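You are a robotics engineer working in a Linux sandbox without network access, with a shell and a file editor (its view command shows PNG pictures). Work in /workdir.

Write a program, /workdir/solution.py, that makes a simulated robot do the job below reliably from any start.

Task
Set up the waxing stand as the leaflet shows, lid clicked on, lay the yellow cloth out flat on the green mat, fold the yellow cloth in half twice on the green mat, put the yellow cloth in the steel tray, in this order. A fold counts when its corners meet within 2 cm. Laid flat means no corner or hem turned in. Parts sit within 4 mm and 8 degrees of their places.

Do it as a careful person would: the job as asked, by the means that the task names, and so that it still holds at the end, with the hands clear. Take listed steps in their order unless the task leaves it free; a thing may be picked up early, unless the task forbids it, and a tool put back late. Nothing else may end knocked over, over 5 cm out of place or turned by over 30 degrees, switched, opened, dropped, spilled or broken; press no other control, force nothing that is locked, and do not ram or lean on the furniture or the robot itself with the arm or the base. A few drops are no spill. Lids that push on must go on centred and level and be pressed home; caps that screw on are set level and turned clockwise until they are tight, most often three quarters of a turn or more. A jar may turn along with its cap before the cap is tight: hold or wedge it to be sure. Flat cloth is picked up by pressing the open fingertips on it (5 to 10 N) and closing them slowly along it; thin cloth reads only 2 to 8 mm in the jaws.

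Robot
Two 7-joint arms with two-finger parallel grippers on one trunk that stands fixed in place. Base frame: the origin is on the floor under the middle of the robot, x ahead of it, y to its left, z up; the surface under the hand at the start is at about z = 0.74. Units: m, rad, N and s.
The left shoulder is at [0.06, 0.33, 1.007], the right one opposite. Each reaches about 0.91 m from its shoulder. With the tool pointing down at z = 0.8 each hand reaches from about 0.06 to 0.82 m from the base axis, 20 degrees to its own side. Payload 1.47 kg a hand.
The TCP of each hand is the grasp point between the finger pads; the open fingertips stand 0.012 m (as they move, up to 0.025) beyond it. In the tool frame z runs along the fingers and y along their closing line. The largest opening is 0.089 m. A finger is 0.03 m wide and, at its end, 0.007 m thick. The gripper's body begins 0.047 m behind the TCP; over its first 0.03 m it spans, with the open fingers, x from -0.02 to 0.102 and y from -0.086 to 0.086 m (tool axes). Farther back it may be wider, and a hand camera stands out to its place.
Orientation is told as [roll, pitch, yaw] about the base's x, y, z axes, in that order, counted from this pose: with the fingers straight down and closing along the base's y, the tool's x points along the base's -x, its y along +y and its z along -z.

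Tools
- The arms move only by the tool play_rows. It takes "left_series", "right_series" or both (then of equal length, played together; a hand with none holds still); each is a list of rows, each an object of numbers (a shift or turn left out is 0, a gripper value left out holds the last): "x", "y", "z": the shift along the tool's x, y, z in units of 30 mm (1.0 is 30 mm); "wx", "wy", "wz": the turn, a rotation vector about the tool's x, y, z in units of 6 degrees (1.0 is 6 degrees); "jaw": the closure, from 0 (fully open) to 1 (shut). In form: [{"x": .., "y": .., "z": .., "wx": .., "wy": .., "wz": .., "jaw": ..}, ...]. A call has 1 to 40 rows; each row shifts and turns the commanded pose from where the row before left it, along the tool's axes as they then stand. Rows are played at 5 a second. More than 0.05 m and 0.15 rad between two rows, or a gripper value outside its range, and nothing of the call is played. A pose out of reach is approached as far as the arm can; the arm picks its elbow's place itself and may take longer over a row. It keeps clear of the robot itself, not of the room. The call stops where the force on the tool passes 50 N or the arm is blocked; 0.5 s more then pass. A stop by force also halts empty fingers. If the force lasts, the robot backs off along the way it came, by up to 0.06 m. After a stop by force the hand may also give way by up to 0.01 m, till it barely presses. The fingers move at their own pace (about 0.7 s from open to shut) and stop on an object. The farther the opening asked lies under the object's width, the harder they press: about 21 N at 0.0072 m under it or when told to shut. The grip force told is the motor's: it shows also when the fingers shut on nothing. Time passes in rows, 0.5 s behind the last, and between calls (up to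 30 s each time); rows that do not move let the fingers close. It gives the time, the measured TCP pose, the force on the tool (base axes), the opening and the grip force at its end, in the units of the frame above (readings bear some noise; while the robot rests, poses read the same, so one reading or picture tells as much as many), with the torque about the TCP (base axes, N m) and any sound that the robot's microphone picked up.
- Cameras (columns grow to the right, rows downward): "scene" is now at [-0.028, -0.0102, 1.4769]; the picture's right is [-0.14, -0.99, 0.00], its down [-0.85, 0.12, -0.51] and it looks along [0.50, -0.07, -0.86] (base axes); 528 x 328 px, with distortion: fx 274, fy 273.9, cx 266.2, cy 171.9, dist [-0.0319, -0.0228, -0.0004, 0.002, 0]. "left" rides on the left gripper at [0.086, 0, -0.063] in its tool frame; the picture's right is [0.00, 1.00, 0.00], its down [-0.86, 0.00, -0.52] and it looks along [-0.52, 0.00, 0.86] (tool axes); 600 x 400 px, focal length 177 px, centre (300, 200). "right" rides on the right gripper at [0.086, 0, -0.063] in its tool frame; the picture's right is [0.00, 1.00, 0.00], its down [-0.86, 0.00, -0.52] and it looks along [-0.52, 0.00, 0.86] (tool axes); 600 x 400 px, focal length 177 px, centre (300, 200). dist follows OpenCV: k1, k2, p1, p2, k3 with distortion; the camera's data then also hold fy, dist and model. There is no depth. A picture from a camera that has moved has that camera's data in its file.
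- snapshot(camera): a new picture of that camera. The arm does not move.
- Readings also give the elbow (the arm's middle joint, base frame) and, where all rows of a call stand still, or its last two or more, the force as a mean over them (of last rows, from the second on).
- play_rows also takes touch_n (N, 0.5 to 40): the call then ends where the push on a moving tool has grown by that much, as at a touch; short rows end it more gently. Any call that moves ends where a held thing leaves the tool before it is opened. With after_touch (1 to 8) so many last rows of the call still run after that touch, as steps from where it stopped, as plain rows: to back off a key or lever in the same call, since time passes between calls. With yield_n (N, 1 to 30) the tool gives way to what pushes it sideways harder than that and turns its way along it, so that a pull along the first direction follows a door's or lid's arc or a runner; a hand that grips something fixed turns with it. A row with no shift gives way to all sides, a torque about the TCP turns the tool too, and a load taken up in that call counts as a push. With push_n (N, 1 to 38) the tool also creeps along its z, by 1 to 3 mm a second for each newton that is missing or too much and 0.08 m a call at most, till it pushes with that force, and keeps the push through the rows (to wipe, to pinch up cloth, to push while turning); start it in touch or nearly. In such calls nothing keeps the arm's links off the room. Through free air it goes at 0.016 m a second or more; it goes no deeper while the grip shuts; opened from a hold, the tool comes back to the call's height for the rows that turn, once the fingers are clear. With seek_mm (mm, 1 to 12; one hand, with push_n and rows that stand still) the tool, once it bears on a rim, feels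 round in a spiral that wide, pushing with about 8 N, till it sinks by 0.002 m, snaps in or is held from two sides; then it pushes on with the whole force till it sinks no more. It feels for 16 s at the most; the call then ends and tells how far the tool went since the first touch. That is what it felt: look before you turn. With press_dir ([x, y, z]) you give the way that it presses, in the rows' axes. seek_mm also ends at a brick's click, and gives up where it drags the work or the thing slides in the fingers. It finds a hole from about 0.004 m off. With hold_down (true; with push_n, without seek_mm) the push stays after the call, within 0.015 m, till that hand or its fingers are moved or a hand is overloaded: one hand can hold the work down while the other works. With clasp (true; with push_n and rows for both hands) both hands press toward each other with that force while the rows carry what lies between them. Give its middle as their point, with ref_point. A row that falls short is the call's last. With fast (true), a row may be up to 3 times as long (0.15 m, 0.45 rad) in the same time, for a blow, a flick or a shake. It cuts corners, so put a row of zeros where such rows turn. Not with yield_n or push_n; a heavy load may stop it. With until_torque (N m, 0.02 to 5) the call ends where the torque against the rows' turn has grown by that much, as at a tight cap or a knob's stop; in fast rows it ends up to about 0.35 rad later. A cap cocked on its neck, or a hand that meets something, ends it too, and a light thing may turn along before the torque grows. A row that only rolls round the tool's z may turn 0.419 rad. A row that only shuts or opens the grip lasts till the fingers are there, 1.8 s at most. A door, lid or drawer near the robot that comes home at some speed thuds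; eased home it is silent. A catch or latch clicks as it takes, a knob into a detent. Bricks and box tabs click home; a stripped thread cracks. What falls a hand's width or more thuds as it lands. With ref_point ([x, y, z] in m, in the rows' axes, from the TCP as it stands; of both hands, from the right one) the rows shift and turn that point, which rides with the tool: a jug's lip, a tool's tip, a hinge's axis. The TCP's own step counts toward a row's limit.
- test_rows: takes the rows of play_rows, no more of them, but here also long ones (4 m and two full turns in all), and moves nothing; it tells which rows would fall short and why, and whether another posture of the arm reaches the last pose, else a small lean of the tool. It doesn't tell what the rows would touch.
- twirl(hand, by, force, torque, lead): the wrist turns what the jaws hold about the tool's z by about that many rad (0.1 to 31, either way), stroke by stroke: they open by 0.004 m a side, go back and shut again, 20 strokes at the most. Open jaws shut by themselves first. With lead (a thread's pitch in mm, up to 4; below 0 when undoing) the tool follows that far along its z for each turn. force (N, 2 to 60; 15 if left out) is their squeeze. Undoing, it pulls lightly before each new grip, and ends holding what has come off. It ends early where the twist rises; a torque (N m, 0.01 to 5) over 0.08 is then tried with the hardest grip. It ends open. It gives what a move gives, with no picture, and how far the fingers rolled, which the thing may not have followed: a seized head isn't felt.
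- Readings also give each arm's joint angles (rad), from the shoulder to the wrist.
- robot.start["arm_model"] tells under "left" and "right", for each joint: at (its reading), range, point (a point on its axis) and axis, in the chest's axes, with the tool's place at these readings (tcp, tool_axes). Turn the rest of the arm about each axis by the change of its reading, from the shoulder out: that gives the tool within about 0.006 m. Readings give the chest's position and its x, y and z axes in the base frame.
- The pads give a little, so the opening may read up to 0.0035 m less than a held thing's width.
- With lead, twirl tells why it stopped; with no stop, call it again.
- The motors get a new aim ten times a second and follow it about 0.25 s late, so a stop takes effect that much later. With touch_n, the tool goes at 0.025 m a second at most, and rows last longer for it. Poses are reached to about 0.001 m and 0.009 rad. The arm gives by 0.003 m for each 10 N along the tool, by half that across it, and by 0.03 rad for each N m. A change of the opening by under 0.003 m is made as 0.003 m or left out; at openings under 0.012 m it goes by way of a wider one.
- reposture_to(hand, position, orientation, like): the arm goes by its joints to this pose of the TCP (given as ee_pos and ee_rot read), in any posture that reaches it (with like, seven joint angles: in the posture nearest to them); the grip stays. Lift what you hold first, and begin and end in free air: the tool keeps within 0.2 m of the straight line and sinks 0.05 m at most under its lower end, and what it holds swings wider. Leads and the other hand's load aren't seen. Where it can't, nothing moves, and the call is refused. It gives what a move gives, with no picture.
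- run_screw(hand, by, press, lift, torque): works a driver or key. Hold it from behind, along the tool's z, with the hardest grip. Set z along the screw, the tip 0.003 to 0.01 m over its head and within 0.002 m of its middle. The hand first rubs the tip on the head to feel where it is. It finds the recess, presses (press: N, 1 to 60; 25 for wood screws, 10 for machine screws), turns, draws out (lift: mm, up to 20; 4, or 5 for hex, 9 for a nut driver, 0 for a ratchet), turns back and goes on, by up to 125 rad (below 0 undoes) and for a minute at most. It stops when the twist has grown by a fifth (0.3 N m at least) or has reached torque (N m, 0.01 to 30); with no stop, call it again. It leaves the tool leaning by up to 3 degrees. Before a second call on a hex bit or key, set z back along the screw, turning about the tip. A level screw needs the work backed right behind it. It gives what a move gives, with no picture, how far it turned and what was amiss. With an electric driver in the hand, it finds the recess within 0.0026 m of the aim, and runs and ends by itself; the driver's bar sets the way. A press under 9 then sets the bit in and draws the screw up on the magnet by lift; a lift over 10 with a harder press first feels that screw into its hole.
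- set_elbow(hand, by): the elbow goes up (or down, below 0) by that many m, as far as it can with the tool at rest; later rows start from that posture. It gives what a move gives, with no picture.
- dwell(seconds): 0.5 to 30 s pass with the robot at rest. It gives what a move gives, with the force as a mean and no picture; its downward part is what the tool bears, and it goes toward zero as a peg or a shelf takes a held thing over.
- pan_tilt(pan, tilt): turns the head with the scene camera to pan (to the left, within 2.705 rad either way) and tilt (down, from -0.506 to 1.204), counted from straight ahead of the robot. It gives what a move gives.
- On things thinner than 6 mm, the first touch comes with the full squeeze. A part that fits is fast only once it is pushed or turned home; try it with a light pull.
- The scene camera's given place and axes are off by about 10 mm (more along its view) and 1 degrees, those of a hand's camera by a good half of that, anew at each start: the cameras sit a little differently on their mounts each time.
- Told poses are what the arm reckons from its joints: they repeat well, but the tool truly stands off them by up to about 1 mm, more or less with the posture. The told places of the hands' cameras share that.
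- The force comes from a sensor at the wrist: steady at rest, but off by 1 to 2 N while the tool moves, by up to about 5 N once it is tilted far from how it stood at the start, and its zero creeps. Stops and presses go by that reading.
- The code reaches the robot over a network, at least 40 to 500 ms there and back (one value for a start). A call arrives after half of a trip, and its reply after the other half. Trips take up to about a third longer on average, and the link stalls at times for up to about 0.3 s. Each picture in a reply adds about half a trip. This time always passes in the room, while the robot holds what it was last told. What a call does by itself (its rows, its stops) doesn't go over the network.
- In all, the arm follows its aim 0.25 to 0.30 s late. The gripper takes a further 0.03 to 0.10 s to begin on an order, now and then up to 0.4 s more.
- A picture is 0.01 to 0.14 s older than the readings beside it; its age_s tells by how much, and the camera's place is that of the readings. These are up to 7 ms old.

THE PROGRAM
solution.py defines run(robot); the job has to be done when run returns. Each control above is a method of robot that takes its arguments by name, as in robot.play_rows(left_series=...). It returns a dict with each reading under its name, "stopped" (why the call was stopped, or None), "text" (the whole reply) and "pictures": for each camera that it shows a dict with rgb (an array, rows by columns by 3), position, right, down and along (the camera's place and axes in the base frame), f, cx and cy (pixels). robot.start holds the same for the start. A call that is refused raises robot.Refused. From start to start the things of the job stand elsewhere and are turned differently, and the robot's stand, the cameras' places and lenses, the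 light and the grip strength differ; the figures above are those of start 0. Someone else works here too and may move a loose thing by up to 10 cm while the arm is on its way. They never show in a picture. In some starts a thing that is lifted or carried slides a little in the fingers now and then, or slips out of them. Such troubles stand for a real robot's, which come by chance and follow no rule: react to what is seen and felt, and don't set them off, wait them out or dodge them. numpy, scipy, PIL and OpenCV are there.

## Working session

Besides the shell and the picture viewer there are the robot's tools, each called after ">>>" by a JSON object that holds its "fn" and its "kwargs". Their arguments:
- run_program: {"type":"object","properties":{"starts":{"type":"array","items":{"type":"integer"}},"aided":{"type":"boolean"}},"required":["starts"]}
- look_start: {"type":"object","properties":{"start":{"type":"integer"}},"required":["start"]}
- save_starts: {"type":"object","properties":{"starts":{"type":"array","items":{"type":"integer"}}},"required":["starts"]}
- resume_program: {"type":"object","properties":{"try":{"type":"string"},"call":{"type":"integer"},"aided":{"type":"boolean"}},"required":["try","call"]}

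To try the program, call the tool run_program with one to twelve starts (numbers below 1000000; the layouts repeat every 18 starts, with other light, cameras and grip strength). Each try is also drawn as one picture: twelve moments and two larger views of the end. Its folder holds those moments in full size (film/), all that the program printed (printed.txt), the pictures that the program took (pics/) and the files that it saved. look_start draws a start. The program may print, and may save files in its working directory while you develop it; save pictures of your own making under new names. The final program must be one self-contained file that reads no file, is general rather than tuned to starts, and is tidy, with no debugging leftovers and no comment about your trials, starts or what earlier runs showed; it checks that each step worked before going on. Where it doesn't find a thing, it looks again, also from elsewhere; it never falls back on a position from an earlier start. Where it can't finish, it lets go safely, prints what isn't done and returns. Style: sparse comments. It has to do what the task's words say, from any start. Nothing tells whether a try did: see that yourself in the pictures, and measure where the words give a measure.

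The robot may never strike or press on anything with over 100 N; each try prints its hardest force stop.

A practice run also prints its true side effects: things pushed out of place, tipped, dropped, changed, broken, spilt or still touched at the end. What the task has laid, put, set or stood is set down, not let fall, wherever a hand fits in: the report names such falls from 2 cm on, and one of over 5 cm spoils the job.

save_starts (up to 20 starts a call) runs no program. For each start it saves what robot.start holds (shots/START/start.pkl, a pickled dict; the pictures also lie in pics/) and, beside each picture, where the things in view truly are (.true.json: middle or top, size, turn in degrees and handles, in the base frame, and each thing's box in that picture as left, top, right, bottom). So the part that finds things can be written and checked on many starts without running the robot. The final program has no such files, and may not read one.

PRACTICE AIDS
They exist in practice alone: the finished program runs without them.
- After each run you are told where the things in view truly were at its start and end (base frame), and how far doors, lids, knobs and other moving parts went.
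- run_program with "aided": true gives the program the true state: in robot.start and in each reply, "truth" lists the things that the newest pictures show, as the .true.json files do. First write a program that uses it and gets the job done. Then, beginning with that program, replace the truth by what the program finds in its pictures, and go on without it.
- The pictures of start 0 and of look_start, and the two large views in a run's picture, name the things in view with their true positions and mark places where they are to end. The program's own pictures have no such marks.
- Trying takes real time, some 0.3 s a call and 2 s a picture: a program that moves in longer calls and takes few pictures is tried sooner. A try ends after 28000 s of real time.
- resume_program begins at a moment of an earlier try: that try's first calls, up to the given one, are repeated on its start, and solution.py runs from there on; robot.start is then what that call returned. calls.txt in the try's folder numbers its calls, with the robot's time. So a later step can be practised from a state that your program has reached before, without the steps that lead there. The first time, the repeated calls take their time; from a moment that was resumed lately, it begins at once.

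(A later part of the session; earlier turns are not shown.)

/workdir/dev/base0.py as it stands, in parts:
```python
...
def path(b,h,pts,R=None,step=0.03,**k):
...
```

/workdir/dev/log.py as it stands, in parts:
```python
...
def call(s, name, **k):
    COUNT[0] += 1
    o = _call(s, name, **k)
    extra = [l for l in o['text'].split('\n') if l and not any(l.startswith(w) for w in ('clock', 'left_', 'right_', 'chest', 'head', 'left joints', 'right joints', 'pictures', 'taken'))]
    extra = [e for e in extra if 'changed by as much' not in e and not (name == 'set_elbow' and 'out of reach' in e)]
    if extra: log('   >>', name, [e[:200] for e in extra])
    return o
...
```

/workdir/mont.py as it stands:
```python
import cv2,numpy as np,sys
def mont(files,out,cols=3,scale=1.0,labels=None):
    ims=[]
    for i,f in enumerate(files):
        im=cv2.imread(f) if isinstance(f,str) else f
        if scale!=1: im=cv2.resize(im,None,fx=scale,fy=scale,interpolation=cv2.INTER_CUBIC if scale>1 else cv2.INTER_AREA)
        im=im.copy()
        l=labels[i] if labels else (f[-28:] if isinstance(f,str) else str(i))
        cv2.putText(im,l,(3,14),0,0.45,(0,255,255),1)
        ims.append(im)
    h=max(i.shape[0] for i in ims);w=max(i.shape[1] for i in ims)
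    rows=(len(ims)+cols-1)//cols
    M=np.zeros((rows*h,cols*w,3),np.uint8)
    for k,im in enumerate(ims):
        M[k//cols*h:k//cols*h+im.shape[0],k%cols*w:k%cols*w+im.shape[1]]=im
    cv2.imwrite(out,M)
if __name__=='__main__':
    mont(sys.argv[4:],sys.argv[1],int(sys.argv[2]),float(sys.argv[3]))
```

```bash
cd /workdir; for s in 0 3 12; do echo == $s; cut -c1-260 runs/036_start$s/log.txt; done
```

```text
== 0
  13.4 #5 mat [ 0.4401 -0.0695  0.0047]
  59.0 #28 CHECKPOINT calibrated
  59.0 #28 [ 0.4342 -0.0567  0.0005] [0.7047 0.1595 0.0125]
  82.1 #38 pinched right [ 0.4633 -0.4579  0.7708] [-0.0024 -0.0038] 0.004 [0.  0.3 4.4]
  85.2 #40 lifted [0.0021]
  85.2 #40    TRUE  [[0.427, -0.41, 0.745], [0.337, -0.497, 0.773], [0.425, -0.464, 0.8], [0.568, -0.412, 0.741]] open 0.27 top 0.8 d01 12 23 30 02 13 [128, 98, 163, 141, 77, 248]
  96.3 #45 trailed
  96.3 #45    TRUE  [[0.455, -0.041, 0.744], [0.426, -0.084, 0.744], [0.555, -0.218, 0.805], [0.517, -0.147, 0.744]] open 0.25 top 0.805 d01 12 23 30 02 13 [52, 196, 101, 123, 212, 111]
 102.2 #49 tip [ 0.4539 -0.0435] [ 0.4971 -0.8677]
 111.3 #53 pinched right [ 0.4668 -0.0665  0.7689] [0.0001 0.0058] 0.0 [-1.6  1.5  6.1]
 113.8 #55 lifted [0.0]
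 113.8 #55    TRUE  [[0.455, -0.041, 0.744], [0.423, -0.08, 0.744], [0.539, -0.23, 0.805], [0.517, -0.147, 0.744]] open 0.26 top 0.805 d01 12 23 30 02 13 [50, 199, 105, 123, 216, 115]
 118.9 #59 tip [ 0.4542 -0.0435] [ 0.4548 -0.8906]
 128.0 #63 pinched right [ 0.4673 -0.0703  0.7691] [0.0018 0.0009] 0.0 [-0.2  1.1  5.6]
 130.5 #65 lifted [0.0]
 130.5 #65    TRUE  [[0.455, -0.041, 0.744], [0.423, -0.078, 0.744], [0.538, -0.233, 0.805], [0.517, -0.147, 0.744]] open 0.26 top 0.805 d01 12 23 30 02 13 [49, 202, 108, 123, 218, 117]
 135.3 #69 tip [ 0.4544 -0.0435] [ 0.4474 -0.8943]
 144.4 #73 pinched right [ 0.4675 -0.0694  0.769 ] [ 0.0027 -0.0009] 0.0 [-1.1  1.3  5.8]
 147.0 #75 lifted [0.0]
 147.0 #75    TRUE  [[0.456, -0.042, 0.744], [0.423, -0.076, 0.744], [0.536, -0.234, 0.803], [0.517, -0.147, 0.744]] open 0.26 top 0.803 d01 12 23 30 02 13 [47, 203, 107, 121, 216, 118]
 149.7 #77 FAILED
== 3
  15.0 #5 mat [0.4597 0.0955 0.0042]
  65.9 #29 CHECKPOINT calibrated
  65.9 #29 [ 0.4857  0.0957 -0.0007] [0.7499 0.3562 0.06  ]
  93.6 #40 pinched right [ 0.515  -0.2439  0.7708] [0.0026 0.0015] 0.0032 [-0.7 -0.9  5.5]
  96.5 #42 lifted [0.0015]
  96.5 #42    TRUE  [[0.463, -0.226, 0.745], [0.435, -0.35, 0.774], [0.484, -0.281, 0.776], [0.584, -0.15, 0.741]] open 0.28 top 0.813 d01 12 23 30 02 13 [130, 85, 168, 143, 67, 252]
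 108.4 #47 trailed
 108.4 #47    TRUE  [[0.517, 0.067, 0.744], [0.453, 0.054, 0.744], [0.624, 0.046, 0.746], [0.597, 0.09, 0.744]] open 0.25 top 0.794 d01 12 23 30 02 13 [65, 171, 52, 83, 109, 148]
 114.6 #51 tip [0.4548 0.0567] [ 0.7728 -0.6346]
 126.1 #56 pinched right [0.4756 0.04   0.7692] [-0.0001  0.0078] 0.0005 [-2.8  1.3  5.4]
 128.9 #58 lifted [0.0005]
 128.9 #58    TRUE  [[0.518, 0.067, 0.744], [0.463, 0.041, 0.752], [0.624, 0.046, 0.746], [0.597, 0.09, 0.744]] open 0.26 top 0.789 d01 12 23 30 02 13 [61, 161, 52, 82, 108, 143]
 134.3 #62 tip [0.4655 0.0517] [ 0.7344 -0.6787]
 144.3 #66 pinched right [0.4874 0.0339 0.7707] [0.0006 0.0036] 0.002 [-2.8  0.3  5.9]
 147.2 #68 lifted [0.002]
 147.2 #68    TRUE  [[0.517, 0.067, 0.744], [0.472, 0.039, 0.76], [0.624, 0.046, 0.746], [0.597, 0.09, 0.744]] open 0.25 top 0.791 d01 12 23 30 02 13 [55, 153, 52, 83, 109, 136]
 157.7 #73 trailed
 157.7 #73    TRUE  [[0.549, 0.082, 0.743], [0.606, -0.045, 0.763], [0.391, 0.05, 0.745], [0.415, 0.204, 0.744]] open 0.42 top 0.783 d01 12 23 30 02 13 [141, 236, 156, 181, 161, 314]
 160.9 #75 tip [0.3973 0.198 ] [ 0.7727 -0.6348]
 170.5 #79 pinched left [0.4188 0.1799 0.7693] [-0.0064  0.0001] 0.002 [-2.2  3.3  7.6]
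 173.4 #81 lifted [0.002]
 173.4 #81    TRUE  [[0.549, 0.081, 0.743], [0.606, -0.045, 0.763], [0.391, 0.052, 0.746], [0.428, 0.19, 0.775]] open 0.41 top 0.782 d01 12 23 30 02 13 [140, 236, 146, 166, 161, 295]
 179.1 #84 hanging 0.33
 179.1 #84    TRUE  [[0.373, 0.083, 0.859], [0.336, -0.087, 0.996], [0.361, 0.063, 0.789], [0.355, 0.261, 1.015]] open 0.18 top 1.024 d01 12 23 30 02 13 [221, 257, 301, 237, 74, 349]
 185.9 #89 laid
 185.9 #89    TRUE  [[0.446, 0.067, 0.744], [0.603, -0.073, 0.755], [0.412, 0.083, 0.745], [0.611, 0.256, 0.761]] open 0.46 top 0.768 d01 12 23 30 02 13 [211, 247, 264, 251, 38, 329]
 191.8 #93 tip [0.4126 0.0832] [ 0.9923 -0.1237]
 201.8 #97 pinched left [0.4773 0.0731 0.7692] [ 0.003  -0.0004] 0.002 [-2.   0.5  5.8]
 204.7 #99 lifted [0.0015]
 204.7 #99    TRUE  [[0.453, 0.068, 0.749], [0.604, -0.072, 0.754], [0.457, 0.067, 0.762], [0.619, 0.254, 0.747]] open 0.42 top 0.782 d01 12 23 30 02 13 [206, 202, 248, 249, 14, 326]
 211.0 #102 hanging 0.223
 211.0 #102    TRUE  [[0.364, -0.062, 0.853], [0.334, -0.027, 1.049], [0.331, 0.196, 1.046], [0.378, 0.224, 0.802]] open 0.15 top 1.075 d01 12 23 30 02 13 [201, 223, 250, 291, 324, 355]
 218.1 #107 laid
 218.1 #107    TRUE  [[0.469, -0.032, 0.744], [0.602, -0.016, 0.761], [0.612, 0.177, 0.759], [0.394, 0.22, 0.745]] open 0.58 top 0.777 d01 12 23 30 02 13 [135, 193, 223, 263, 254, 315]
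 228.5 #113 share 0.7255555555555557 True
 228.5 #113    TRUE  [[0.469, -0.032, 0.744], [0.623, -0.047, 0.764], [0.589, 0.235, 0.772], [0.394, 0.22, 0.745]] open 0.62 top 0.777 d01 12 23 30 02 13 [156, 284, 197, 263, 294, 352]
 228.5 #113 CHECKPOINT laid
 243.5 #118 pinched left [0.4108 0.1983 0.7687] [0.0016 0.0012] 0.0015 [-0.1  1.1  1.8]
 248.6 #120 pinched right [0.4411 0.0041 0.7689] [-0.0026 -0.003 ] 0.002 [-2.6 -2.5  4.3]
 251.4 #122 lifted [0.0015, 0.002]
 251.4 #122    TRUE  [[0.474, -0.028, 0.77], [0.621, -0.047, 0.763], [0.589, 0.235, 0.772], [0.41, 0.198, 0.767]] open 0.61 top 0.784 d01 12 23 30 02 13 [148, 284, 183, 235, 287, 323]
 258.7 #127 hanging 0.199
 258.7 #127    TRUE  [[0.358, -0.066, 1.051], [0.366, -0.089, 0.798], [0.347, 0.199, 0.767], [0.349, 0.183, 1.049]] open 0.14 top 1.06 d01 12 23 30 02 13 [254, 290, 282, 249, 389, 371]
 270.5 #136 laid
 270.5 #136    TRUE  [[0.593, -0.006, 0.764], [0.368, -0.071, 0.744], [0.363, 0.202, 0.744], [0.62, 0.182, 0.751]] open 0.75 top 0.768 d01 12 23 30 02 13 [235, 273, 258, 190, 311, 357]
 281.5 #143 share 0.9623333333333335 True
 281.5 #143    TRUE  [[0.639, -0.072, 0.745], [0.368, -0.071, 0.744], [0.363, 0.202, 0.744], [0.629, 0.194, 0.752]] open 0.83 top 0.768 d01 12 23 30 02 13 [271, 273, 266, 266, 389, 372]
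 281.5 #143 CHECKPOINT laid
 296.1 #148 pinched left [0.3635 0.1803 0.7694] [0.0022 0.0005] 0.004 [-2.4  3.4  6. ]
 301.1 #150 pinched right [ 0.3846 -0.0646  0.7695] [0.     0.0036] 0.0032 [-2.1 -2.   4.7]
 304.0 #152 lifted [0.002, 0.002]
 304.0 #152    TRUE  [[0.639, -0.072, 0.745], [0.383, -0.062, 0.769], [0.373, 0.191, 0.763], [0.621, 0.202, 0.753]] open 0.81 top 0.788 d01 12 23 30 02 13 [257, 253, 248, 275, 374, 356]
 308.9 #155 hanging 0.26
 308.9 #155    TRUE  [[0.389, -0.065, 0.801], [0.349, -0.043, 1.048], [0.351, 0.226, 1.043], [0.369, 0.232, 0.807]] open 0.12 top 1.068 d01 12 23 30 02 13 [251, 269, 237, 298, 380, 366]
 315.6 #160 laid
 315.6 #160    TRUE  [[0.367, -0.057, 0.755], [0.623, -0.043, 0.753], [0.608, 0.218, 0.747], [0.38, 0.238, 0.744]] open 0.79 top 0.773 d01 12 23 30 02 13 [256, 261, 229, 295, 366, 372]
 326.4 #167 share 0.9254666666666669 True
 326.4 #167    TRUE  [[0.367, -0.057, 0.755], [0.628, -0.032, 0.749], [0.628, 0.24, 0.751], [0.38, 0.238, 0.744]] open 0.82 top 0.764 d01 12 23 30 02 13 [262, 272, 248, 295, 395, 367]
 326.4 #167 CHECKPOINT laid
== 12
  16.3 #6 mat [ 0.5463 -0.0523  0.0029]
  61.1 #29 CHECKPOINT calibrated
  61.1 #29 [ 0.5359 -0.0553 -0.0006] [0.8246 0.3302 0.0125]
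  79.8 #39 pinched right [ 0.6435 -0.3748  0.7706] [ 0.0081 -0.0057] 0.0084 [-1.  -0.6  6.3]
  82.3 #41 lifted [0.0084]
  82.3 #41    TRUE  [[0.574, -0.393, 0.745], [0.624, -0.511, 0.774], [0.63, -0.418, 0.773], [0.646, -0.269, 0.745]] open 0.27 top 0.82 d01 12 23 30 02 13 [131, 93, 152, 143, 67, 245]
  94.3 #47 trailed
  94.3 #47    TRUE  [[0.504, -0.062, 0.754], [0.503, -0.095, 0.743], [0.668, -0.177, 0.744], [0.634, -0.091, 0.764]] open 0.21 top 0.807 d01 12 23 30 02 13 [35, 184, 95, 134, 201, 133]
 100.1 #51 tip [ 0.5075 -0.0649] [ 0.4316 -0.9021]
 109.1 #55 pinched right [ 0.5193 -0.0871  0.7704] [0.0041 0.0076] 0.0017 [-0.9  3.   4.7]
 111.6 #57 lifted [0.0017]
 111.6 #57    TRUE  [[0.519, -0.086, 0.766], [0.507, -0.098, 0.743], [0.668, -0.176, 0.743], [0.636, -0.09, 0.766]] open 0.23 top 0.784 d01 12 23 30 02 13 [29, 179, 95, 117, 176, 131]
 121.2 #62 trailed
 121.2 #62    TRUE  [[0.654, -0.203, 0.765], [0.488, -0.011, 0.759], [0.449, -0.004, 0.744], [0.498, 0.019, 0.746]] open 0.36 top 0.776 d01 12 23 30 02 13 [254, 42, 54, 272, 286, 34]
 124.7 #64 tip [0.4014 0.0208] [ 0.609  -0.7932]
 133.7 #68 pinched left [ 0.4177 -0.0028  0.7701] [-0.004  0.002] 0.0041 [-2.4  2.3  5.7]
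 136.2 #70 lifted [0.0036]
 136.2 #70    TRUE  [[0.653, -0.203, 0.764], [0.49, -0.015, 0.759], [0.439, 0.018, 0.748], [0.497, 0.02, 0.745]] open 0.34 top 0.781 d01 12 23 30 02 13 [249, 62, 58, 273, 308, 38]
 141.2 #73 hanging 0.33
 141.2 #73    TRUE  [[0.379, -0.233, 1.007], [0.4, -0.01, 0.95], [0.394, 0.136, 1.003], [0.407, -0.063, 0.768]] open 0.18 top 1.019 d01 12 23 30 02 13 [231, 155, 308, 295, 369, 190]
 147.0 #78 laid
 147.0 #78    TRUE  [[0.653, -0.228, 0.752], [0.609, -0.008, 0.743], [0.653, 0.133, 0.759], [0.422, -0.052, 0.744]] open 0.53 top 0.775 d01 12 23 30 02 13 [225, 149, 296, 291, 361, 192]
 152.4 #82 tip [ 0.424  -0.0518] [ 0.9996 -0.0265]
 160.9 #86 pinched left [ 0.4878 -0.056   0.7689] [-0.0012 -0.007 ] 0.0019 [-4.3  0.7  5.3]
 163.4 #88 lifted [0.0019]
 163.4 #88    TRUE  [[0.652, -0.228, 0.752], [0.609, -0.008, 0.743], [0.657, 0.14, 0.744], [0.474, -0.054, 0.744]] open 0.5 top 0.782 d01 12 23 30 02 13 [224, 156, 267, 249, 368, 143]
 167.9 #90 hanging 0.24
 167.9 #90    TRUE  [[0.381, -0.185, 1.057], [0.374, -0.18, 0.851], [0.427, 0.091, 0.811], [0.376, 0.053, 1.033]] open 0.17 top 1.074 d01 12 23 30 02 13 [206, 279, 231, 239, 373, 296]
 174.5 #95 laid
 174.5 #95    TRUE  [[0.655, -0.184, 0.752], [0.48, -0.18, 0.743], [0.419, 0.09, 0.744], [0.634, 0.035, 0.744]] open 0.66 top 0.772 d01 12 23 30 02 13 [175, 277, 222, 220, 362, 264]
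 184.1 #101 share 0.42255555555555563 False
 184.1 #101    TRUE  [[0.644, -0.182, 0.744], [0.48, -0.18, 0.743], [0.419, 0.09, 0.744], [0.641, 0.037, 0.744]] open 0.72 top 0.772 d01 12 23 30 02 13 [164, 277, 228, 219, 353, 270]
 184.1 #101 CHECKPOINT laid
 196.7 #106    >> play_rows ['stops so far: 1, the hardest at 50 N', 'stopped in row 5 (right hand): the force on the tool passed its limit at 50 N (the readings are from after the stop) (hand on the other arm); the commanded pose is now the measured one']
 198.7 #107    >> play_rows ['stops so far: 1, the hardest at 50 N']
 201.4 #108    >> play_rows ['stops so far: 1, the hardest at 50 N']
 201.4 #108 pinched left [0.439  0.0688 0.7701] [0.028  0.0869] 0.0053 [-3.2  7.7  6. ]
 203.4 #109    >> play_rows ['stops so far: 1, the hardest at 50 N']
 204.6 #110    >> play_rows ["right hand out of reach, approached as far as the arm can: row 1 (row 1: the arm would meet the robot's body; short by 0.002 m and 0.0 rad)", 'stops so far: 1, the hardest at 50 N']
 204.6 #110 pinched right [ 0.4263 -0.0346  0.7855] [0.0122 0.0172] 0.0372 [ 3.4 -5.3  0.4]
 205.8 #111    >> play_rows ['stops so far: 1, the hardest at 50 N']
 207.1 #112    >> play_rows ['stops so far: 1, the hardest at 50 N']
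 207.1 #112 lifted [0.0024, 0.0]
 207.1 #112    TRUE  [[0.637, -0.176, 0.745], [0.48, -0.18, 0.743], [0.436, 0.066, 0.765], [0.635, 0.038, 0.744]] open 0.7 top 0.785 d01 12 23 30 02 13 [157, 251, 202, 214, 315, 267]
 208.5 #113    >> play_rows ['stops so far: 1, the hardest at 50 N']
 210.1 #114    >> play_rows ['right hand out of reach, approached as far as the arm can: row 2 (row 2: the arm would meet the other arm; short by 0.016 m and 0.0 rad)', 'stops so far: 1, the hardest at 50 N']
 210.1 #114 FAILED relay
 212.4 #115    >> play_rows ['stops so far: 2, the hardest at 58 N', 'stopped in row 6 (left hand): the force on the tool passed its limit at 58 N (the readings are from after the stop) (hand on the other arm); the commanded pose is now the measured one']
 216.5 #116    >> play_rows ['stops so far: 2, the hardest at 58 N']
 217.9 #117    >> set_elbow ['stops so far: 2, the hardest at 58 N']
 221.0 #118    >> play_rows ['stops so far: 2, the hardest at 58 N']
 222.8 #119    >> play_rows ['stops so far: 2, the hardest at 58 N']
 222.8 #121 share 0.8041222222222224 False
 222.8 #121    TRUE  [[0.637, -0.176, 0.745], [0.48, -0.18, 0.743], [0.413, 0.087, 0.744], [0.635, 0.038, 0.744]] open 0.72 top 0.77 d01 12 23 30 02 13 [157, 275, 227, 214, 345, 267]
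 222.8 #121 CHECKPOINT laid
 226.3 #122    >> play_rows ['stops so far: 2, the hardest at 58 N']
 229.8 #123    >> play_rows ['stops so far: 2, the hardest at 58 N']
 231.2 #124    >> play_rows ['stops so far: 2, the hardest at 58 N']
 233.2 #125    >> play_rows ['stops so far: 2, the hardest at 58 N']
 235.9 #126    >> play_rows ['stops so far: 2, the hardest at 58 N']
 235.9 #126 pinched left [0.4295 0.0611 0.7695] [0.0031 0.0052] 0.0084 [-0.8  0.7  1.1]
 237.9 #127    >> play_rows ['stops so far: 2, the hardest at 58 N']
 240.6 #128    >> play_rows ['stops so far: 2, the hardest at 58 N']
 240.6 #128 pinched right [ 0.4926 -0.1849  0.7693] [-0.005   0.0053] 0.0019 [-0.2 -1.4  4.7]
 241.8 #129    >> play_rows ['stops so far: 2, the hardest at 58 N']
 243.0 #130    >> play_rows ['stops so far: 2, the hardest at 58 N']
 243.0 #130 lifted [0.0084, 0.0019]
 243.0 #130    TRUE  [[0.637, -0.177, 0.745], [0.466, -0.183, 0.753], [0.432, 0.071, 0.763], [0.635, 0.038, 0.744]] open 0.72 top 0.784 d01 12 23 30 02 13 [171, 256, 207, 215, 322, 278]
 244.9 #131    >> play_rows ['stops so far: 2, the hardest at 58 N']
 246.7 #132    >> play_rows ['stops so far: 2, the hardest at 58 N']
 247.5 #133    >> play_rows ['stops so far: 2, the hardest at 58 N']
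 247.5 #133 hanging 0.26
 247.5 #133    TRUE  [[0.397, -0.255, 0.825], [0.362, -0.192, 1.025], [0.384, 0.074, 1.041], [0.388, 0.04, 0.773]] open 0.12 top 1.062 d01 12 23 30 02 13 [213, 267, 270, 300, 394, 344]
 248.5 #135    >> play_rows ['stops so far: 2, the hardest at 58 N']
 250.3 #136    >> play_rows ['stops so far: 2, the hardest at 58 N']
 252.3 #137    >> play_rows ['stops so far: 2, the hardest at 58 N']
 254.2 #138    >> play_rows ['stops so far: 2, the hardest at 58 N']
 254.2 #138 laid
 254.2 #138    TRUE  [[0.447, -0.242, 0.744], [0.649, -0.171, 0.757], [0.644, 0.064, 0.744], [0.4, 0.041, 0.743]] open 0.81 top 0.767 d01 12 23 30 02 13 [215, 235, 245, 287, 364, 327]
 256.0 #139    >> play_rows ['stops so far: 2, the hardest at 58 N']
 258.5 #140    >> play_rows ['stops so far: 2, the hardest at 58 N']
 261.1 #141    >> play_rows ['stops so far: 2, the hardest at 58 N']
 263.8 #142    >> play_rows ['stops so far: 2, the hardest at 58 N']
 263.8 #144 share 0.5582666666666668 False
 263.8 #144    TRUE  [[0.449, -0.243, 0.744], [0.646, -0.183, 0.761], [0.685, 0.093, 0.75], [0.4, 0.041, 0.743]] open 0.85 top 0.765 d01 12 23 30 02 13 [207, 279, 290, 288, 411, 333]
 263.8 #144 CHECKPOINT laid
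```

```bash
cd /workdir; for s in 13 17 5; do echo == $s; cat runs/036_start$s/log.txt | sed -E 's/TRUE +\[\[.*\]\]/T/; s/d01 12 23 30 02 13//' | cut -c1-250; done
```

```text
== 13
  14.0 #4 mat [ 0.4113 -0.1958  0.001 ]
  61.6 #28 CHECKPOINT calibrated
  61.6 #28 [ 0.3841 -0.2058 -0.0016] [0.62   0.0788 0.1075]
  82.9 #39 pinched right [ 0.4516 -0.5971  0.7705] [0. 0.] 0.0012 [0.1 0.1 5.3]
  85.5 #41 lifted [0.0008]
  85.5 #41    T open 0.28 top 0.801  [130, 75, 177, 144, 83, 249]
 103.4 #49 pinched right [ 0.3533 -0.6414  0.7731] [0.0024 0.0015] 0.009 [-0.1  0.4  4.2]
 105.9 #51 lifted [0.0086]
 105.9 #51    T open 0.19 top 0.804  [130, 43, 53, 67, 120, 73]
 118.4 #57 trailed
 118.4 #57    T open 0.21 top 0.796  [83, 104, 152, 72, 105, 67]
 124.3 #61 tip [ 0.3927 -0.2761] [ 0.8146 -0.5801]
 133.5 #65 pinched right [ 0.4176 -0.293   0.7685] [ 0.0039 -0.0065] 0.0016 [-0.6  0.5  6.2]
 136.0 #67 lifted [0.0016]
 136.0 #67    T open 0.2 top 0.796  [89, 78, 119, 72, 80, 72]
 145.8 #72 trailed
 145.8 #72    T open 0.33 top 0.797  [180, 174, 247, 100, 342, 81]
 149.8 #74 tip [ 0.3052 -0.1119] [ 0.5065 -0.8623]
 159.0 #78 pinched left [ 0.3194 -0.1374  0.771 ] [ 0.002  -0.0035] 0.0105 [-1.   3.   5.2]
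 161.5 #80 lifted [0.0105]
 161.5 #80    T open 0.33 top 0.789  [179, 173, 247, 98, 342, 81]
 166.7 #83 hanging 0.33
 166.7 #83    T open 0.14 top 1.025  [298, 276, 282, 182, 382, 122]
 173.7 #88 laid
 173.7 #88    T open 0.52 top 0.778  [274, 276, 251, 150, 375, 144]
 179.8 #92 tip [ 0.3164 -0.2213] [0.9916 0.1297]
 188.9 #96 pinched left [ 0.379  -0.2158  0.7692] [-0.005  -0.0007] 0.002 [-4.1  1.5  6.5]
 191.5 #98 lifted [0.002]
 191.5 #98    T open 0.48 top 0.782  [240, 244, 250, 152, 371, 96]
 196.8 #101 hanging 0.24
 196.8 #101    T open 0.11 top 1.076  [228, 249, 288, 284, 410, 321]
 202.8 #106 laid
 202.8 #106    T open 0.77 top 0.772  [244, 225, 251, 288, 404, 297]
 213.3 #113 share 0.8564222222222224 True
 213.3 #113    T open 0.76 top 0.767  [236, 237, 284, 292, 432, 286]
 213.3 #113 CHECKPOINT laid
 227.9 #119 pinched left [ 0.3305 -0.0494  0.7691] [0.0026 0.0047] 0.0016 [-0.7  0.5  3. ]
 232.7 #121 pinched right [ 0.3147 -0.2934  0.7688] [-0.002   0.0022] 0.0016 [0.3 0.  2. ]
 235.3 #123 lifted [0.0016, 0.0016]
 235.3 #123    T open 0.74 top 0.793  [205, 236, 272, 251, 398, 263]
 239.7 #126 hanging 0.26
 239.7 #126    T open 0.13 top 1.073  [300, 298, 302, 268, 421, 405]
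 246.7 #131 laid
 246.7 #131    T open 0.81 top 0.776  [255, 282, 262, 263, 400, 349]
 257.0 #138 share 0.9254444444444446 True
 257.0 #138    T open 0.82 top 0.772  [275, 282, 280, 289, 419, 376]
 257.0 #138 CHECKPOINT laid
 271.3 #144 pinched left [ 0.2949 -0.1207  0.769 ] [0. 0.] 0.0016 [-1.9  2.5  5.4]
 276.0 #146 pinched right [ 0.2904 -0.3678  0.7698] [-0.0011  0.0043] 0.0016 [ 0.  -1.9  3.7]
 278.8 #148 lifted [0.0016, 0.0016]
 278.8 #148    T open 0.81 top 0.783  [284, 225, 286, 289, 403, 360]
 284.1 #151 hanging 0.26
 284.1 #151    T open 0.19 top 1.062  [270, 217, 289, 298, 388, 367]
 292.0 #156 laid
 292.0 #156    T open 0.86 top 0.773  [294, 218, 280, 308, 400, 373]
 302.5 #163 share 0.9965333333333335 True
 302.5 #163    T open 0.89 top 0.771  [302, 242, 293, 308, 412, 396]
 302.5 #163 CHECKPOINT laid
== 17
  13.9 #5 mat [ 0.6719 -0.058  -0.0074]
  62.3 #28 CHECKPOINT calibrated
  62.3 #28 [ 0.6856 -0.0546 -0.0009] [0.97   0.3504 0.06  ]
  83.4 #38 pinched right [ 0.7127 -0.3796  0.7709] [ 0.001  -0.0017] 0.0024 [-0.4 -0.2  4.6]
  86.0 #40 lifted [0.0024]
  86.0 #40    T open 0.27 top 0.802  [130, 94, 154, 140, 54, 248]
  98.3 #45 trailed
  98.3 #45    T open 0.18 top 0.798  [70, 21, 29, 101, 78, 35]
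 105.3 #49 tip [ 0.6995 -0.1036] [ 0.4101 -0.912 ]
 115.1 #53 pinched right [ 0.7104 -0.1279  0.7723] [-0.0011  0.0072] 0.0056 [-1.5  1.4  5.3]
 117.7 #55 lifted [0.0024]
 117.7 #55    T open 0.17 top 0.794  [73, 21, 51, 105, 82, 56]
 128.1 #60 trailed
 128.1 #60    T open 0.22 top 0.796  [15, 170, 52, 192, 156, 207]
 132.0 #62 tip [ 0.6252 -0.0728] [ 0.8174 -0.576 ]
 142.8 #65    >> play_rows ['left hand out of reach, approached as far as the arm can: row 3 (row 3: the arm is stretched; short by 0.017 m and 0.0 rad)']
 148.0 #68    >> play_rows ['left hand out of reach, approached as far as the arm can: row 1 (row 1: the arm is stretched; short by 0.001 m and 0.0 rad)']
 148.0 #68 pinched left [ 0.6379 -0.0702  0.7723] [-0.4344 -0.6481] 0.0369 [ 1.  -0.2  5.9]
 150.8 #70 lifted [0.0016]
 150.8 #70    T open 0.22 top 0.794  [28, 174, 63, 190, 151, 215]
 158.8 #73 hanging 0.216
 158.8 #73    T open 0.17 top 1.03  [198, 164, 74, 301, 230, 225]
 165.3 #78 laid
 165.3 #78    T open 0.34 top 0.797  [204, 159, 55, 244, 225, 213]
 172.7 #83 tip [ 0.6    -0.0031] [ 0.9097 -0.4153]
 182.2 #87 pinched left [ 0.6596 -0.0288  0.7696] [0.0011 0.0072] 0.008 [-2.6  1.7  4.6]
 185.3 #89 lifted [0.002]
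 185.3 #89    T open 0.33 top 0.783  [162, 153, 54, 216, 192, 205]
 194.6 #95 hanging 0.247
 194.6 #95    T open 0.17 top 1.113  [121, 131, 62, 267, 213, 182]
 201.2 #100 laid
 201.2 #100    T open 0.19 top 0.778  [85, 125, 52, 245, 195, 170]
 211.0 #106 share 0.24291111111111116 True
 211.0 #106    T open 0.21 top 0.783  [109, 127, 63, 270, 217, 171]
 211.0 #106 CHECKPOINT laid
 226.7 #111    >> play_rows ['left hand out of reach, approached as far as the arm can: row 4 (row 4: the arm is stretched; short by 0.001 m and 0.0 rad)']
 226.7 #111 pinched left [0.7833 0.046  0.7724] [0.5741 0.5369] 0.0212 [-1.8  0.   6.2]
 231.5 #113 pinched right [ 0.7951 -0.175   0.7733] [ 0.1792 -0.1018] 0.0084 [-2.  -2.   4.8]
 234.7 #115 lifted [0.0016, 0.0084]
 234.7 #115    T open 0.22 top 0.786  [114, 137, 28, 231, 208, 150]
 242.2 #118 hanging 0.26
 242.2 #118    T open 0.16 top 1.063  [132, 193, 198, 125, 186, 57]
 249.4 #123 laid
 249.4 #123    T open 0.36 top 0.78  [117, 189, 220, 153, 185, 40]
 260.0 #129 share 0.42616666666666675 True
 260.0 #129    T open 0.37 top 0.786  [153, 188, 199, 168, 199, 17]
 260.0 #129 CHECKPOINT laid
 273.9 #134 pinched left [0.728  0.0384 0.7697] [0.0586 0.0602] 0.002 [-2.8  2.1  5.4]
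 278.8 #136 pinched right [ 0.727  -0.1225  0.7691] [0.011  0.0156] 0.002 [-9.  -3.9  5.3]
 281.4 #138 lifted [0.002, 0.002]
 281.4 #138    T open 0.33 top 0.784  [137, 194, 205, 158, 199, 22]
 286.2 #141    >> play_rows ['stops so far: 1', 'stopped in row 1 (left hand): the arm was blocked (hand on the other arm); the commanded pose is now the measured one']
 288.3 #142    >> play_rows ['stops so far: 1']
 289.5 #143    >> play_rows ['stops so far: 2, the hardest at 51 N', 'stopped in row 1 (left hand): the force on the tool passed its limit at 51 N (the readings are from after the stop) (hand on the other arm); the commanded pose is now the measured 
 290.5 #144    >> play_rows ['stops so far: 2, the hardest at 51 N']
 291.9 #145    >> play_rows ['stops so far: 2, the hardest at 51 N']
 291.9 #145 hanging 0.194
 291.9 #145    T open 0.19 top 1.065  [149, 198, 141, 138, 275, 87]
 293.5 #147    >> play_rows ['stops so far: 2, the hardest at 51 N']
 294.4 #148    >> play_rows ['stops so far: 2, the hardest at 51 N']
 295.5 #149    >> play_rows ['stops so far: 2, the hardest at 51 N']
 297.4 #150    >> play_rows ['stops so far: 2, the hardest at 51 N']
 298.4 #151    >> play_rows ['stops so far: 2, the hardest at 51 N']
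 299.8 #152    >> play_rows ['stops so far: 3, the hardest at 51 N', 'stopped in row 1 (left hand): the arm was blocked (hand on the other arm); the commanded pose is now the measured one']
 301.8 #153    >> play_rows ['stops so far: 3, the hardest at 51 N']
 302.7 #154    >> play_rows ['stops so far: 3, the hardest at 51 N']
 304.6 #155    >> play_rows ['stops so far: 3, the hardest at 51 N']
 304.6 #155 laid
 304.6 #155    T open 0.33 top 0.79  [168, 176, 142, 228, 203, 87]
 305.9 #156    >> play_rows ['stops so far: 3, the hardest at 51 N']
 308.5 #157    >> play_rows ['stops so far: 3, the hardest at 51 N']
 311.8 #158    >> play_rows ['stops so far: 3, the hardest at 51 N']
 314.9 #159    >> play_rows ['stops so far: 3, the hardest at 51 N']
 314.9 #161 share 0.5312777777777778 True
 314.9 #161    T open 0.29 top 0.914  [152, 275, 113, 247, 228, 251]
 314.9 #161 CHECKPOINT laid
== 5
  14.6 #5 mat [0.5482 0.0464 0.0185]
  67.0 #30 CHECKPOINT calibrated
  67.0 #30 [ 0.5343  0.0455 -0.0015] [0.8084 0.4501 0.0125]
  93.9 #40 pinched right [ 0.6477 -0.2669  0.7707] [0.0045 0.0003] 0.0032 [-0.1  0.7  5.1]
  96.7 #42 lifted [0.0021]
  96.7 #42    T open 0.28 top 0.803  [131, 81, 173, 144, 66, 254]
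 112.5 #48 trailed
 112.5 #48    T open 0.31 top 0.783  [105, 123, 73, 197, 208, 147]
 119.4 #52 tip [0.4623 0.1215] [ 0.4503 -0.8929]
 129.3 #56 pinched right [0.4749 0.0979 0.7686] [-0.0005  0.0054] 0.0018 [-0.3  2.6  4.1]
 132.1 #58 lifted [0.0018]
 132.1 #58    T open 0.31 top 0.782  [77, 123, 74, 175, 180, 147]
 142.2 #63 trailed
 142.2 #63    T open 0.34 top 0.786  [232, 94, 80, 252, 306, 104]
 145.4 #65 tip [0.4646 0.1786] [ 0.4003 -0.9164]
 155.3 #69 pinched left [0.4762 0.1523 0.7709] [ 0.0008 -0.0018] 0.0046 [-1.6  2.8  5.5]
 158.7 #71 lifted [0.0024]
 158.7 #71    T open 0.33 top 0.788  [230, 103, 80, 251, 310, 105]
 164.3 #74 hanging 0.33
 164.3 #74    T open 0.14 top 1.024  [292, 131, 255, 294, 327, 125]
 171.2 #79 laid
 171.2 #79    T open 0.47 top 0.771  [287, 118, 258, 281, 310, 143]
 176.8 #83 tip [0.428 0.036] [0.9882 0.1532]
 188.0 #88 pinched left [0.4901 0.0433 0.7691] [-0.0072  0.0009] 0.0021 [-4.  -0.9  5.5]
 190.8 #90 lifted [0.0021]
 190.8 #90    T open 0.45 top 0.787  [287, 117, 208, 249, 306, 103]
 195.4 #92 hanging 0.24
 195.4 #92    T open 0.15 top 1.075  [270, 111, 222, 247, 282, 118]
 202.6 #97 laid
 202.6 #97    T open 0.58 top 0.78  [242, 171, 154, 223, 247, 295]
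 212.2 #103 share 0.720188888888889 True
 212.2 #103    T open 0.62 top 0.78  [269, 171, 233, 266, 263, 378]
 212.2 #103 CHECKPOINT laid
 228.7 #109 pinched left [0.4496 0.1249 0.7705] [0.0072 0.0086] 0.0101 [-1.7  1.6  3.8]
 233.7 #111 pinched right [ 0.4346 -0.0325  0.7686] [0.0022 0.0049] 0.0021 [-5.4 -4.1 11.2]
 236.5 #113 lifted [0.0101, 0.0021]
 236.5 #113    T open 0.6 top 0.785  [248, 141, 233, 267, 260, 345]
 240.8 #116    >> play_rows ['stops so far: 1, the hardest at 54 N', 'stopped in row 1 (left hand): the force on the tool passed its limit at 54 N (the readings are from after the stop) (hand on the other arm); the commanded pose is now the measured 
 242.7 #117    >> play_rows ['stops so far: 1, the hardest at 54 N']
 243.8 #118    >> play_rows ['stops so far: 2, the hardest at 68 N', 'stopped in row 1 (left hand): the force on the tool passed its limit at 68 N (the readings are from after the stop) (hand on the other arm); the commanded pose is now the measured 
 244.8 #119    >> play_rows ['stops so far: 2, the hardest at 68 N']
 246.5 #120    >> play_rows ['stops so far: 2, the hardest at 68 N']
 246.5 #120 hanging 0.188
 246.5 #120    T open 0.11 top 1.066  [271, 172, 264, 292, 308, 384]
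 248.1 #122    >> play_rows ['stops so far: 2, the hardest at 68 N']
 249.2 #123    >> play_rows ['stops so far: 2, the hardest at 68 N']
 250.2 #124    >> play_rows ['stops so far: 2, the hardest at 68 N']
 252.4 #125    >> play_rows ['stops so far: 2, the hardest at 68 N']
 253.4 #126    >> play_rows ['stops so far: 2, the hardest at 68 N']
 254.4 #127    >> play_rows ['stops so far: 2, the hardest at 68 N']
 256.4 #128    >> play_rows ['stops so far: 2, the hardest at 68 N']
 257.4 #129    >> play_rows ['stops so far: 2, the hardest at 68 N']
 258.6 #130    >> play_rows ['stops so far: 2, the hardest at 68 N']
 260.0 #131    >> play_rows ['stops so far: 2, the hardest at 68 N']
 260.0 #131 laid
 260.0 #131    T open 0.75 top 0.772  [267, 171, 219, 281, 304, 344]
 262.1 #132    >> play_rows ['stops so far: 2, the hardest at 68 N']
 264.7 #133    >> play_rows ['stops so far: 2, the hardest at 68 N']
 267.5 #134    >> play_rows ['stops so far: 2, the hardest at 68 N']
 269.5 #135    >> play_rows ['stops so far: 2, the hardest at 68 N']
 272.3 #136    >> play_rows ['stops so far: 2, the hardest at 68 N']
 272.3 #138 share 0.9027111111111112 True
 272.3 #138    T open 0.79 top 0.771  [283, 180, 236, 281, 313, 367]
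 272.3 #138 CHECKPOINT laid
 276.5 #139    >> play_rows ['stops so far: 2, the hardest at 68 N']
 280.1 #140    >> play_rows ['stops so far: 2, the hardest at 68 N']
 281.7 #141    >> play_rows ['stops so far: 2, the hardest at 68 N']
 283.9 #142    >> play_rows ['stops so far: 2, the hardest at 68 N']
 286.7 #143    >> play_rows ['stops so far: 2, the hardest at 68 N']
 286.7 #143 pinched left [0.4178 0.173  0.769 ] [-0.0028 -0.0001] 0.0021 [-1.8  1.3  3.2]
 288.9 #144    >> play_rows ['stops so far: 2, the hardest at 68 N']
 291.8 #145    >> play_rows ['stops so far: 2, the hardest at 68 N']
 291.8 #145 pinched right [ 0.4042 -0.073   0.7692] [0.0055 0.0019] 0.0018 [-0.8 -1.   3.2]
 293.2 #146    >> play_rows ['stops so far: 2, the hardest at 68 N']
 294.6 #147    >> play_rows ['stops so far: 2, the hardest at 68 N']
 294.6 #147 lifted [0.0021, 0.0018]
 294.6 #147    T open 0.78 top 0.78  [265, 179, 223, 246, 283, 352]
 296.5 #148    >> play_rows ['stops so far: 2, the hardest at 68 N']
 298.4 #149    >> play_rows ['stops so far: 2, the hardest at 68 N']
 299.6 #150    >> play_rows ['stops so far: 2, the hardest at 68 N']
 299.6 #150 hanging 0.26
 299.6 #150    T open 0.12 top 1.059  [253, 287, 248, 261, 385, 357]
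 301.0 #152    >> play_rows ['stops so far: 2, the hardest at 68 N']
 303.3 #153    >> play_rows ['stops so far: 2, the hardest at 68 N']
 305.4 #154    >> play_rows ['stops so far: 2, the hardest at 68 N']
 306.8 #155    >> play_rows ['stops so far: 2, the hardest at 68 N']
 306.8 #155 laid
 306.8 #155    T open 0.82 top 0.767  [248, 281, 217, 260, 362, 350]
 308.0 #156    >> play_rows ['stops so far: 2, the hardest at 68 N']
 310.6 #157    >> play_rows ['stops so far: 2, the hardest at 68 N']
 313.4 #158    >> play_rows ['stops so far: 2, the hardest at 68 N']
 316.3 #159    >> play_rows ['stops so far: 2, the hardest at 68 N']
 316.3 #161 share 1.0136000000000003 True
 316.3 #161    T open 0.9 top 0.767  [266, 280, 236, 270, 375, 369]
 316.3 #161 CHECKPOINT laid
```

```bash
cd /workdir; sed -i "s/if 'changed by as much' not in e and/if 'changed by as much' not in e and 'stops so far' not in e and/" dev/log.py; python3 - <<'E'
import glob,sys
sys.path.insert(0,'.')
from mont import mont
F=[]
F+=sorted(glob.glob('runs/036_start0/pics/*right.png'))[-4:-1]
for s in (3,13,5):
    F+=sorted(glob.glob(f'runs/036_start{s}/pics/*left.png'))[-1:]+sorted(glob.glob(f'runs/036_start{s}/pics/*right.png'))[-1:]+sorted(glob.glob(f'runs/036_start{s}/sil*.png'))[-1:]
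import cv2
mont([cv2.resize(cv2.imread(f),(400,400)) if 'sil' in f else cv2.imread(f) for f in F],'v/a.png',3,0.8,[f[5:] for f in F])
E
```

```text
(no output)
```

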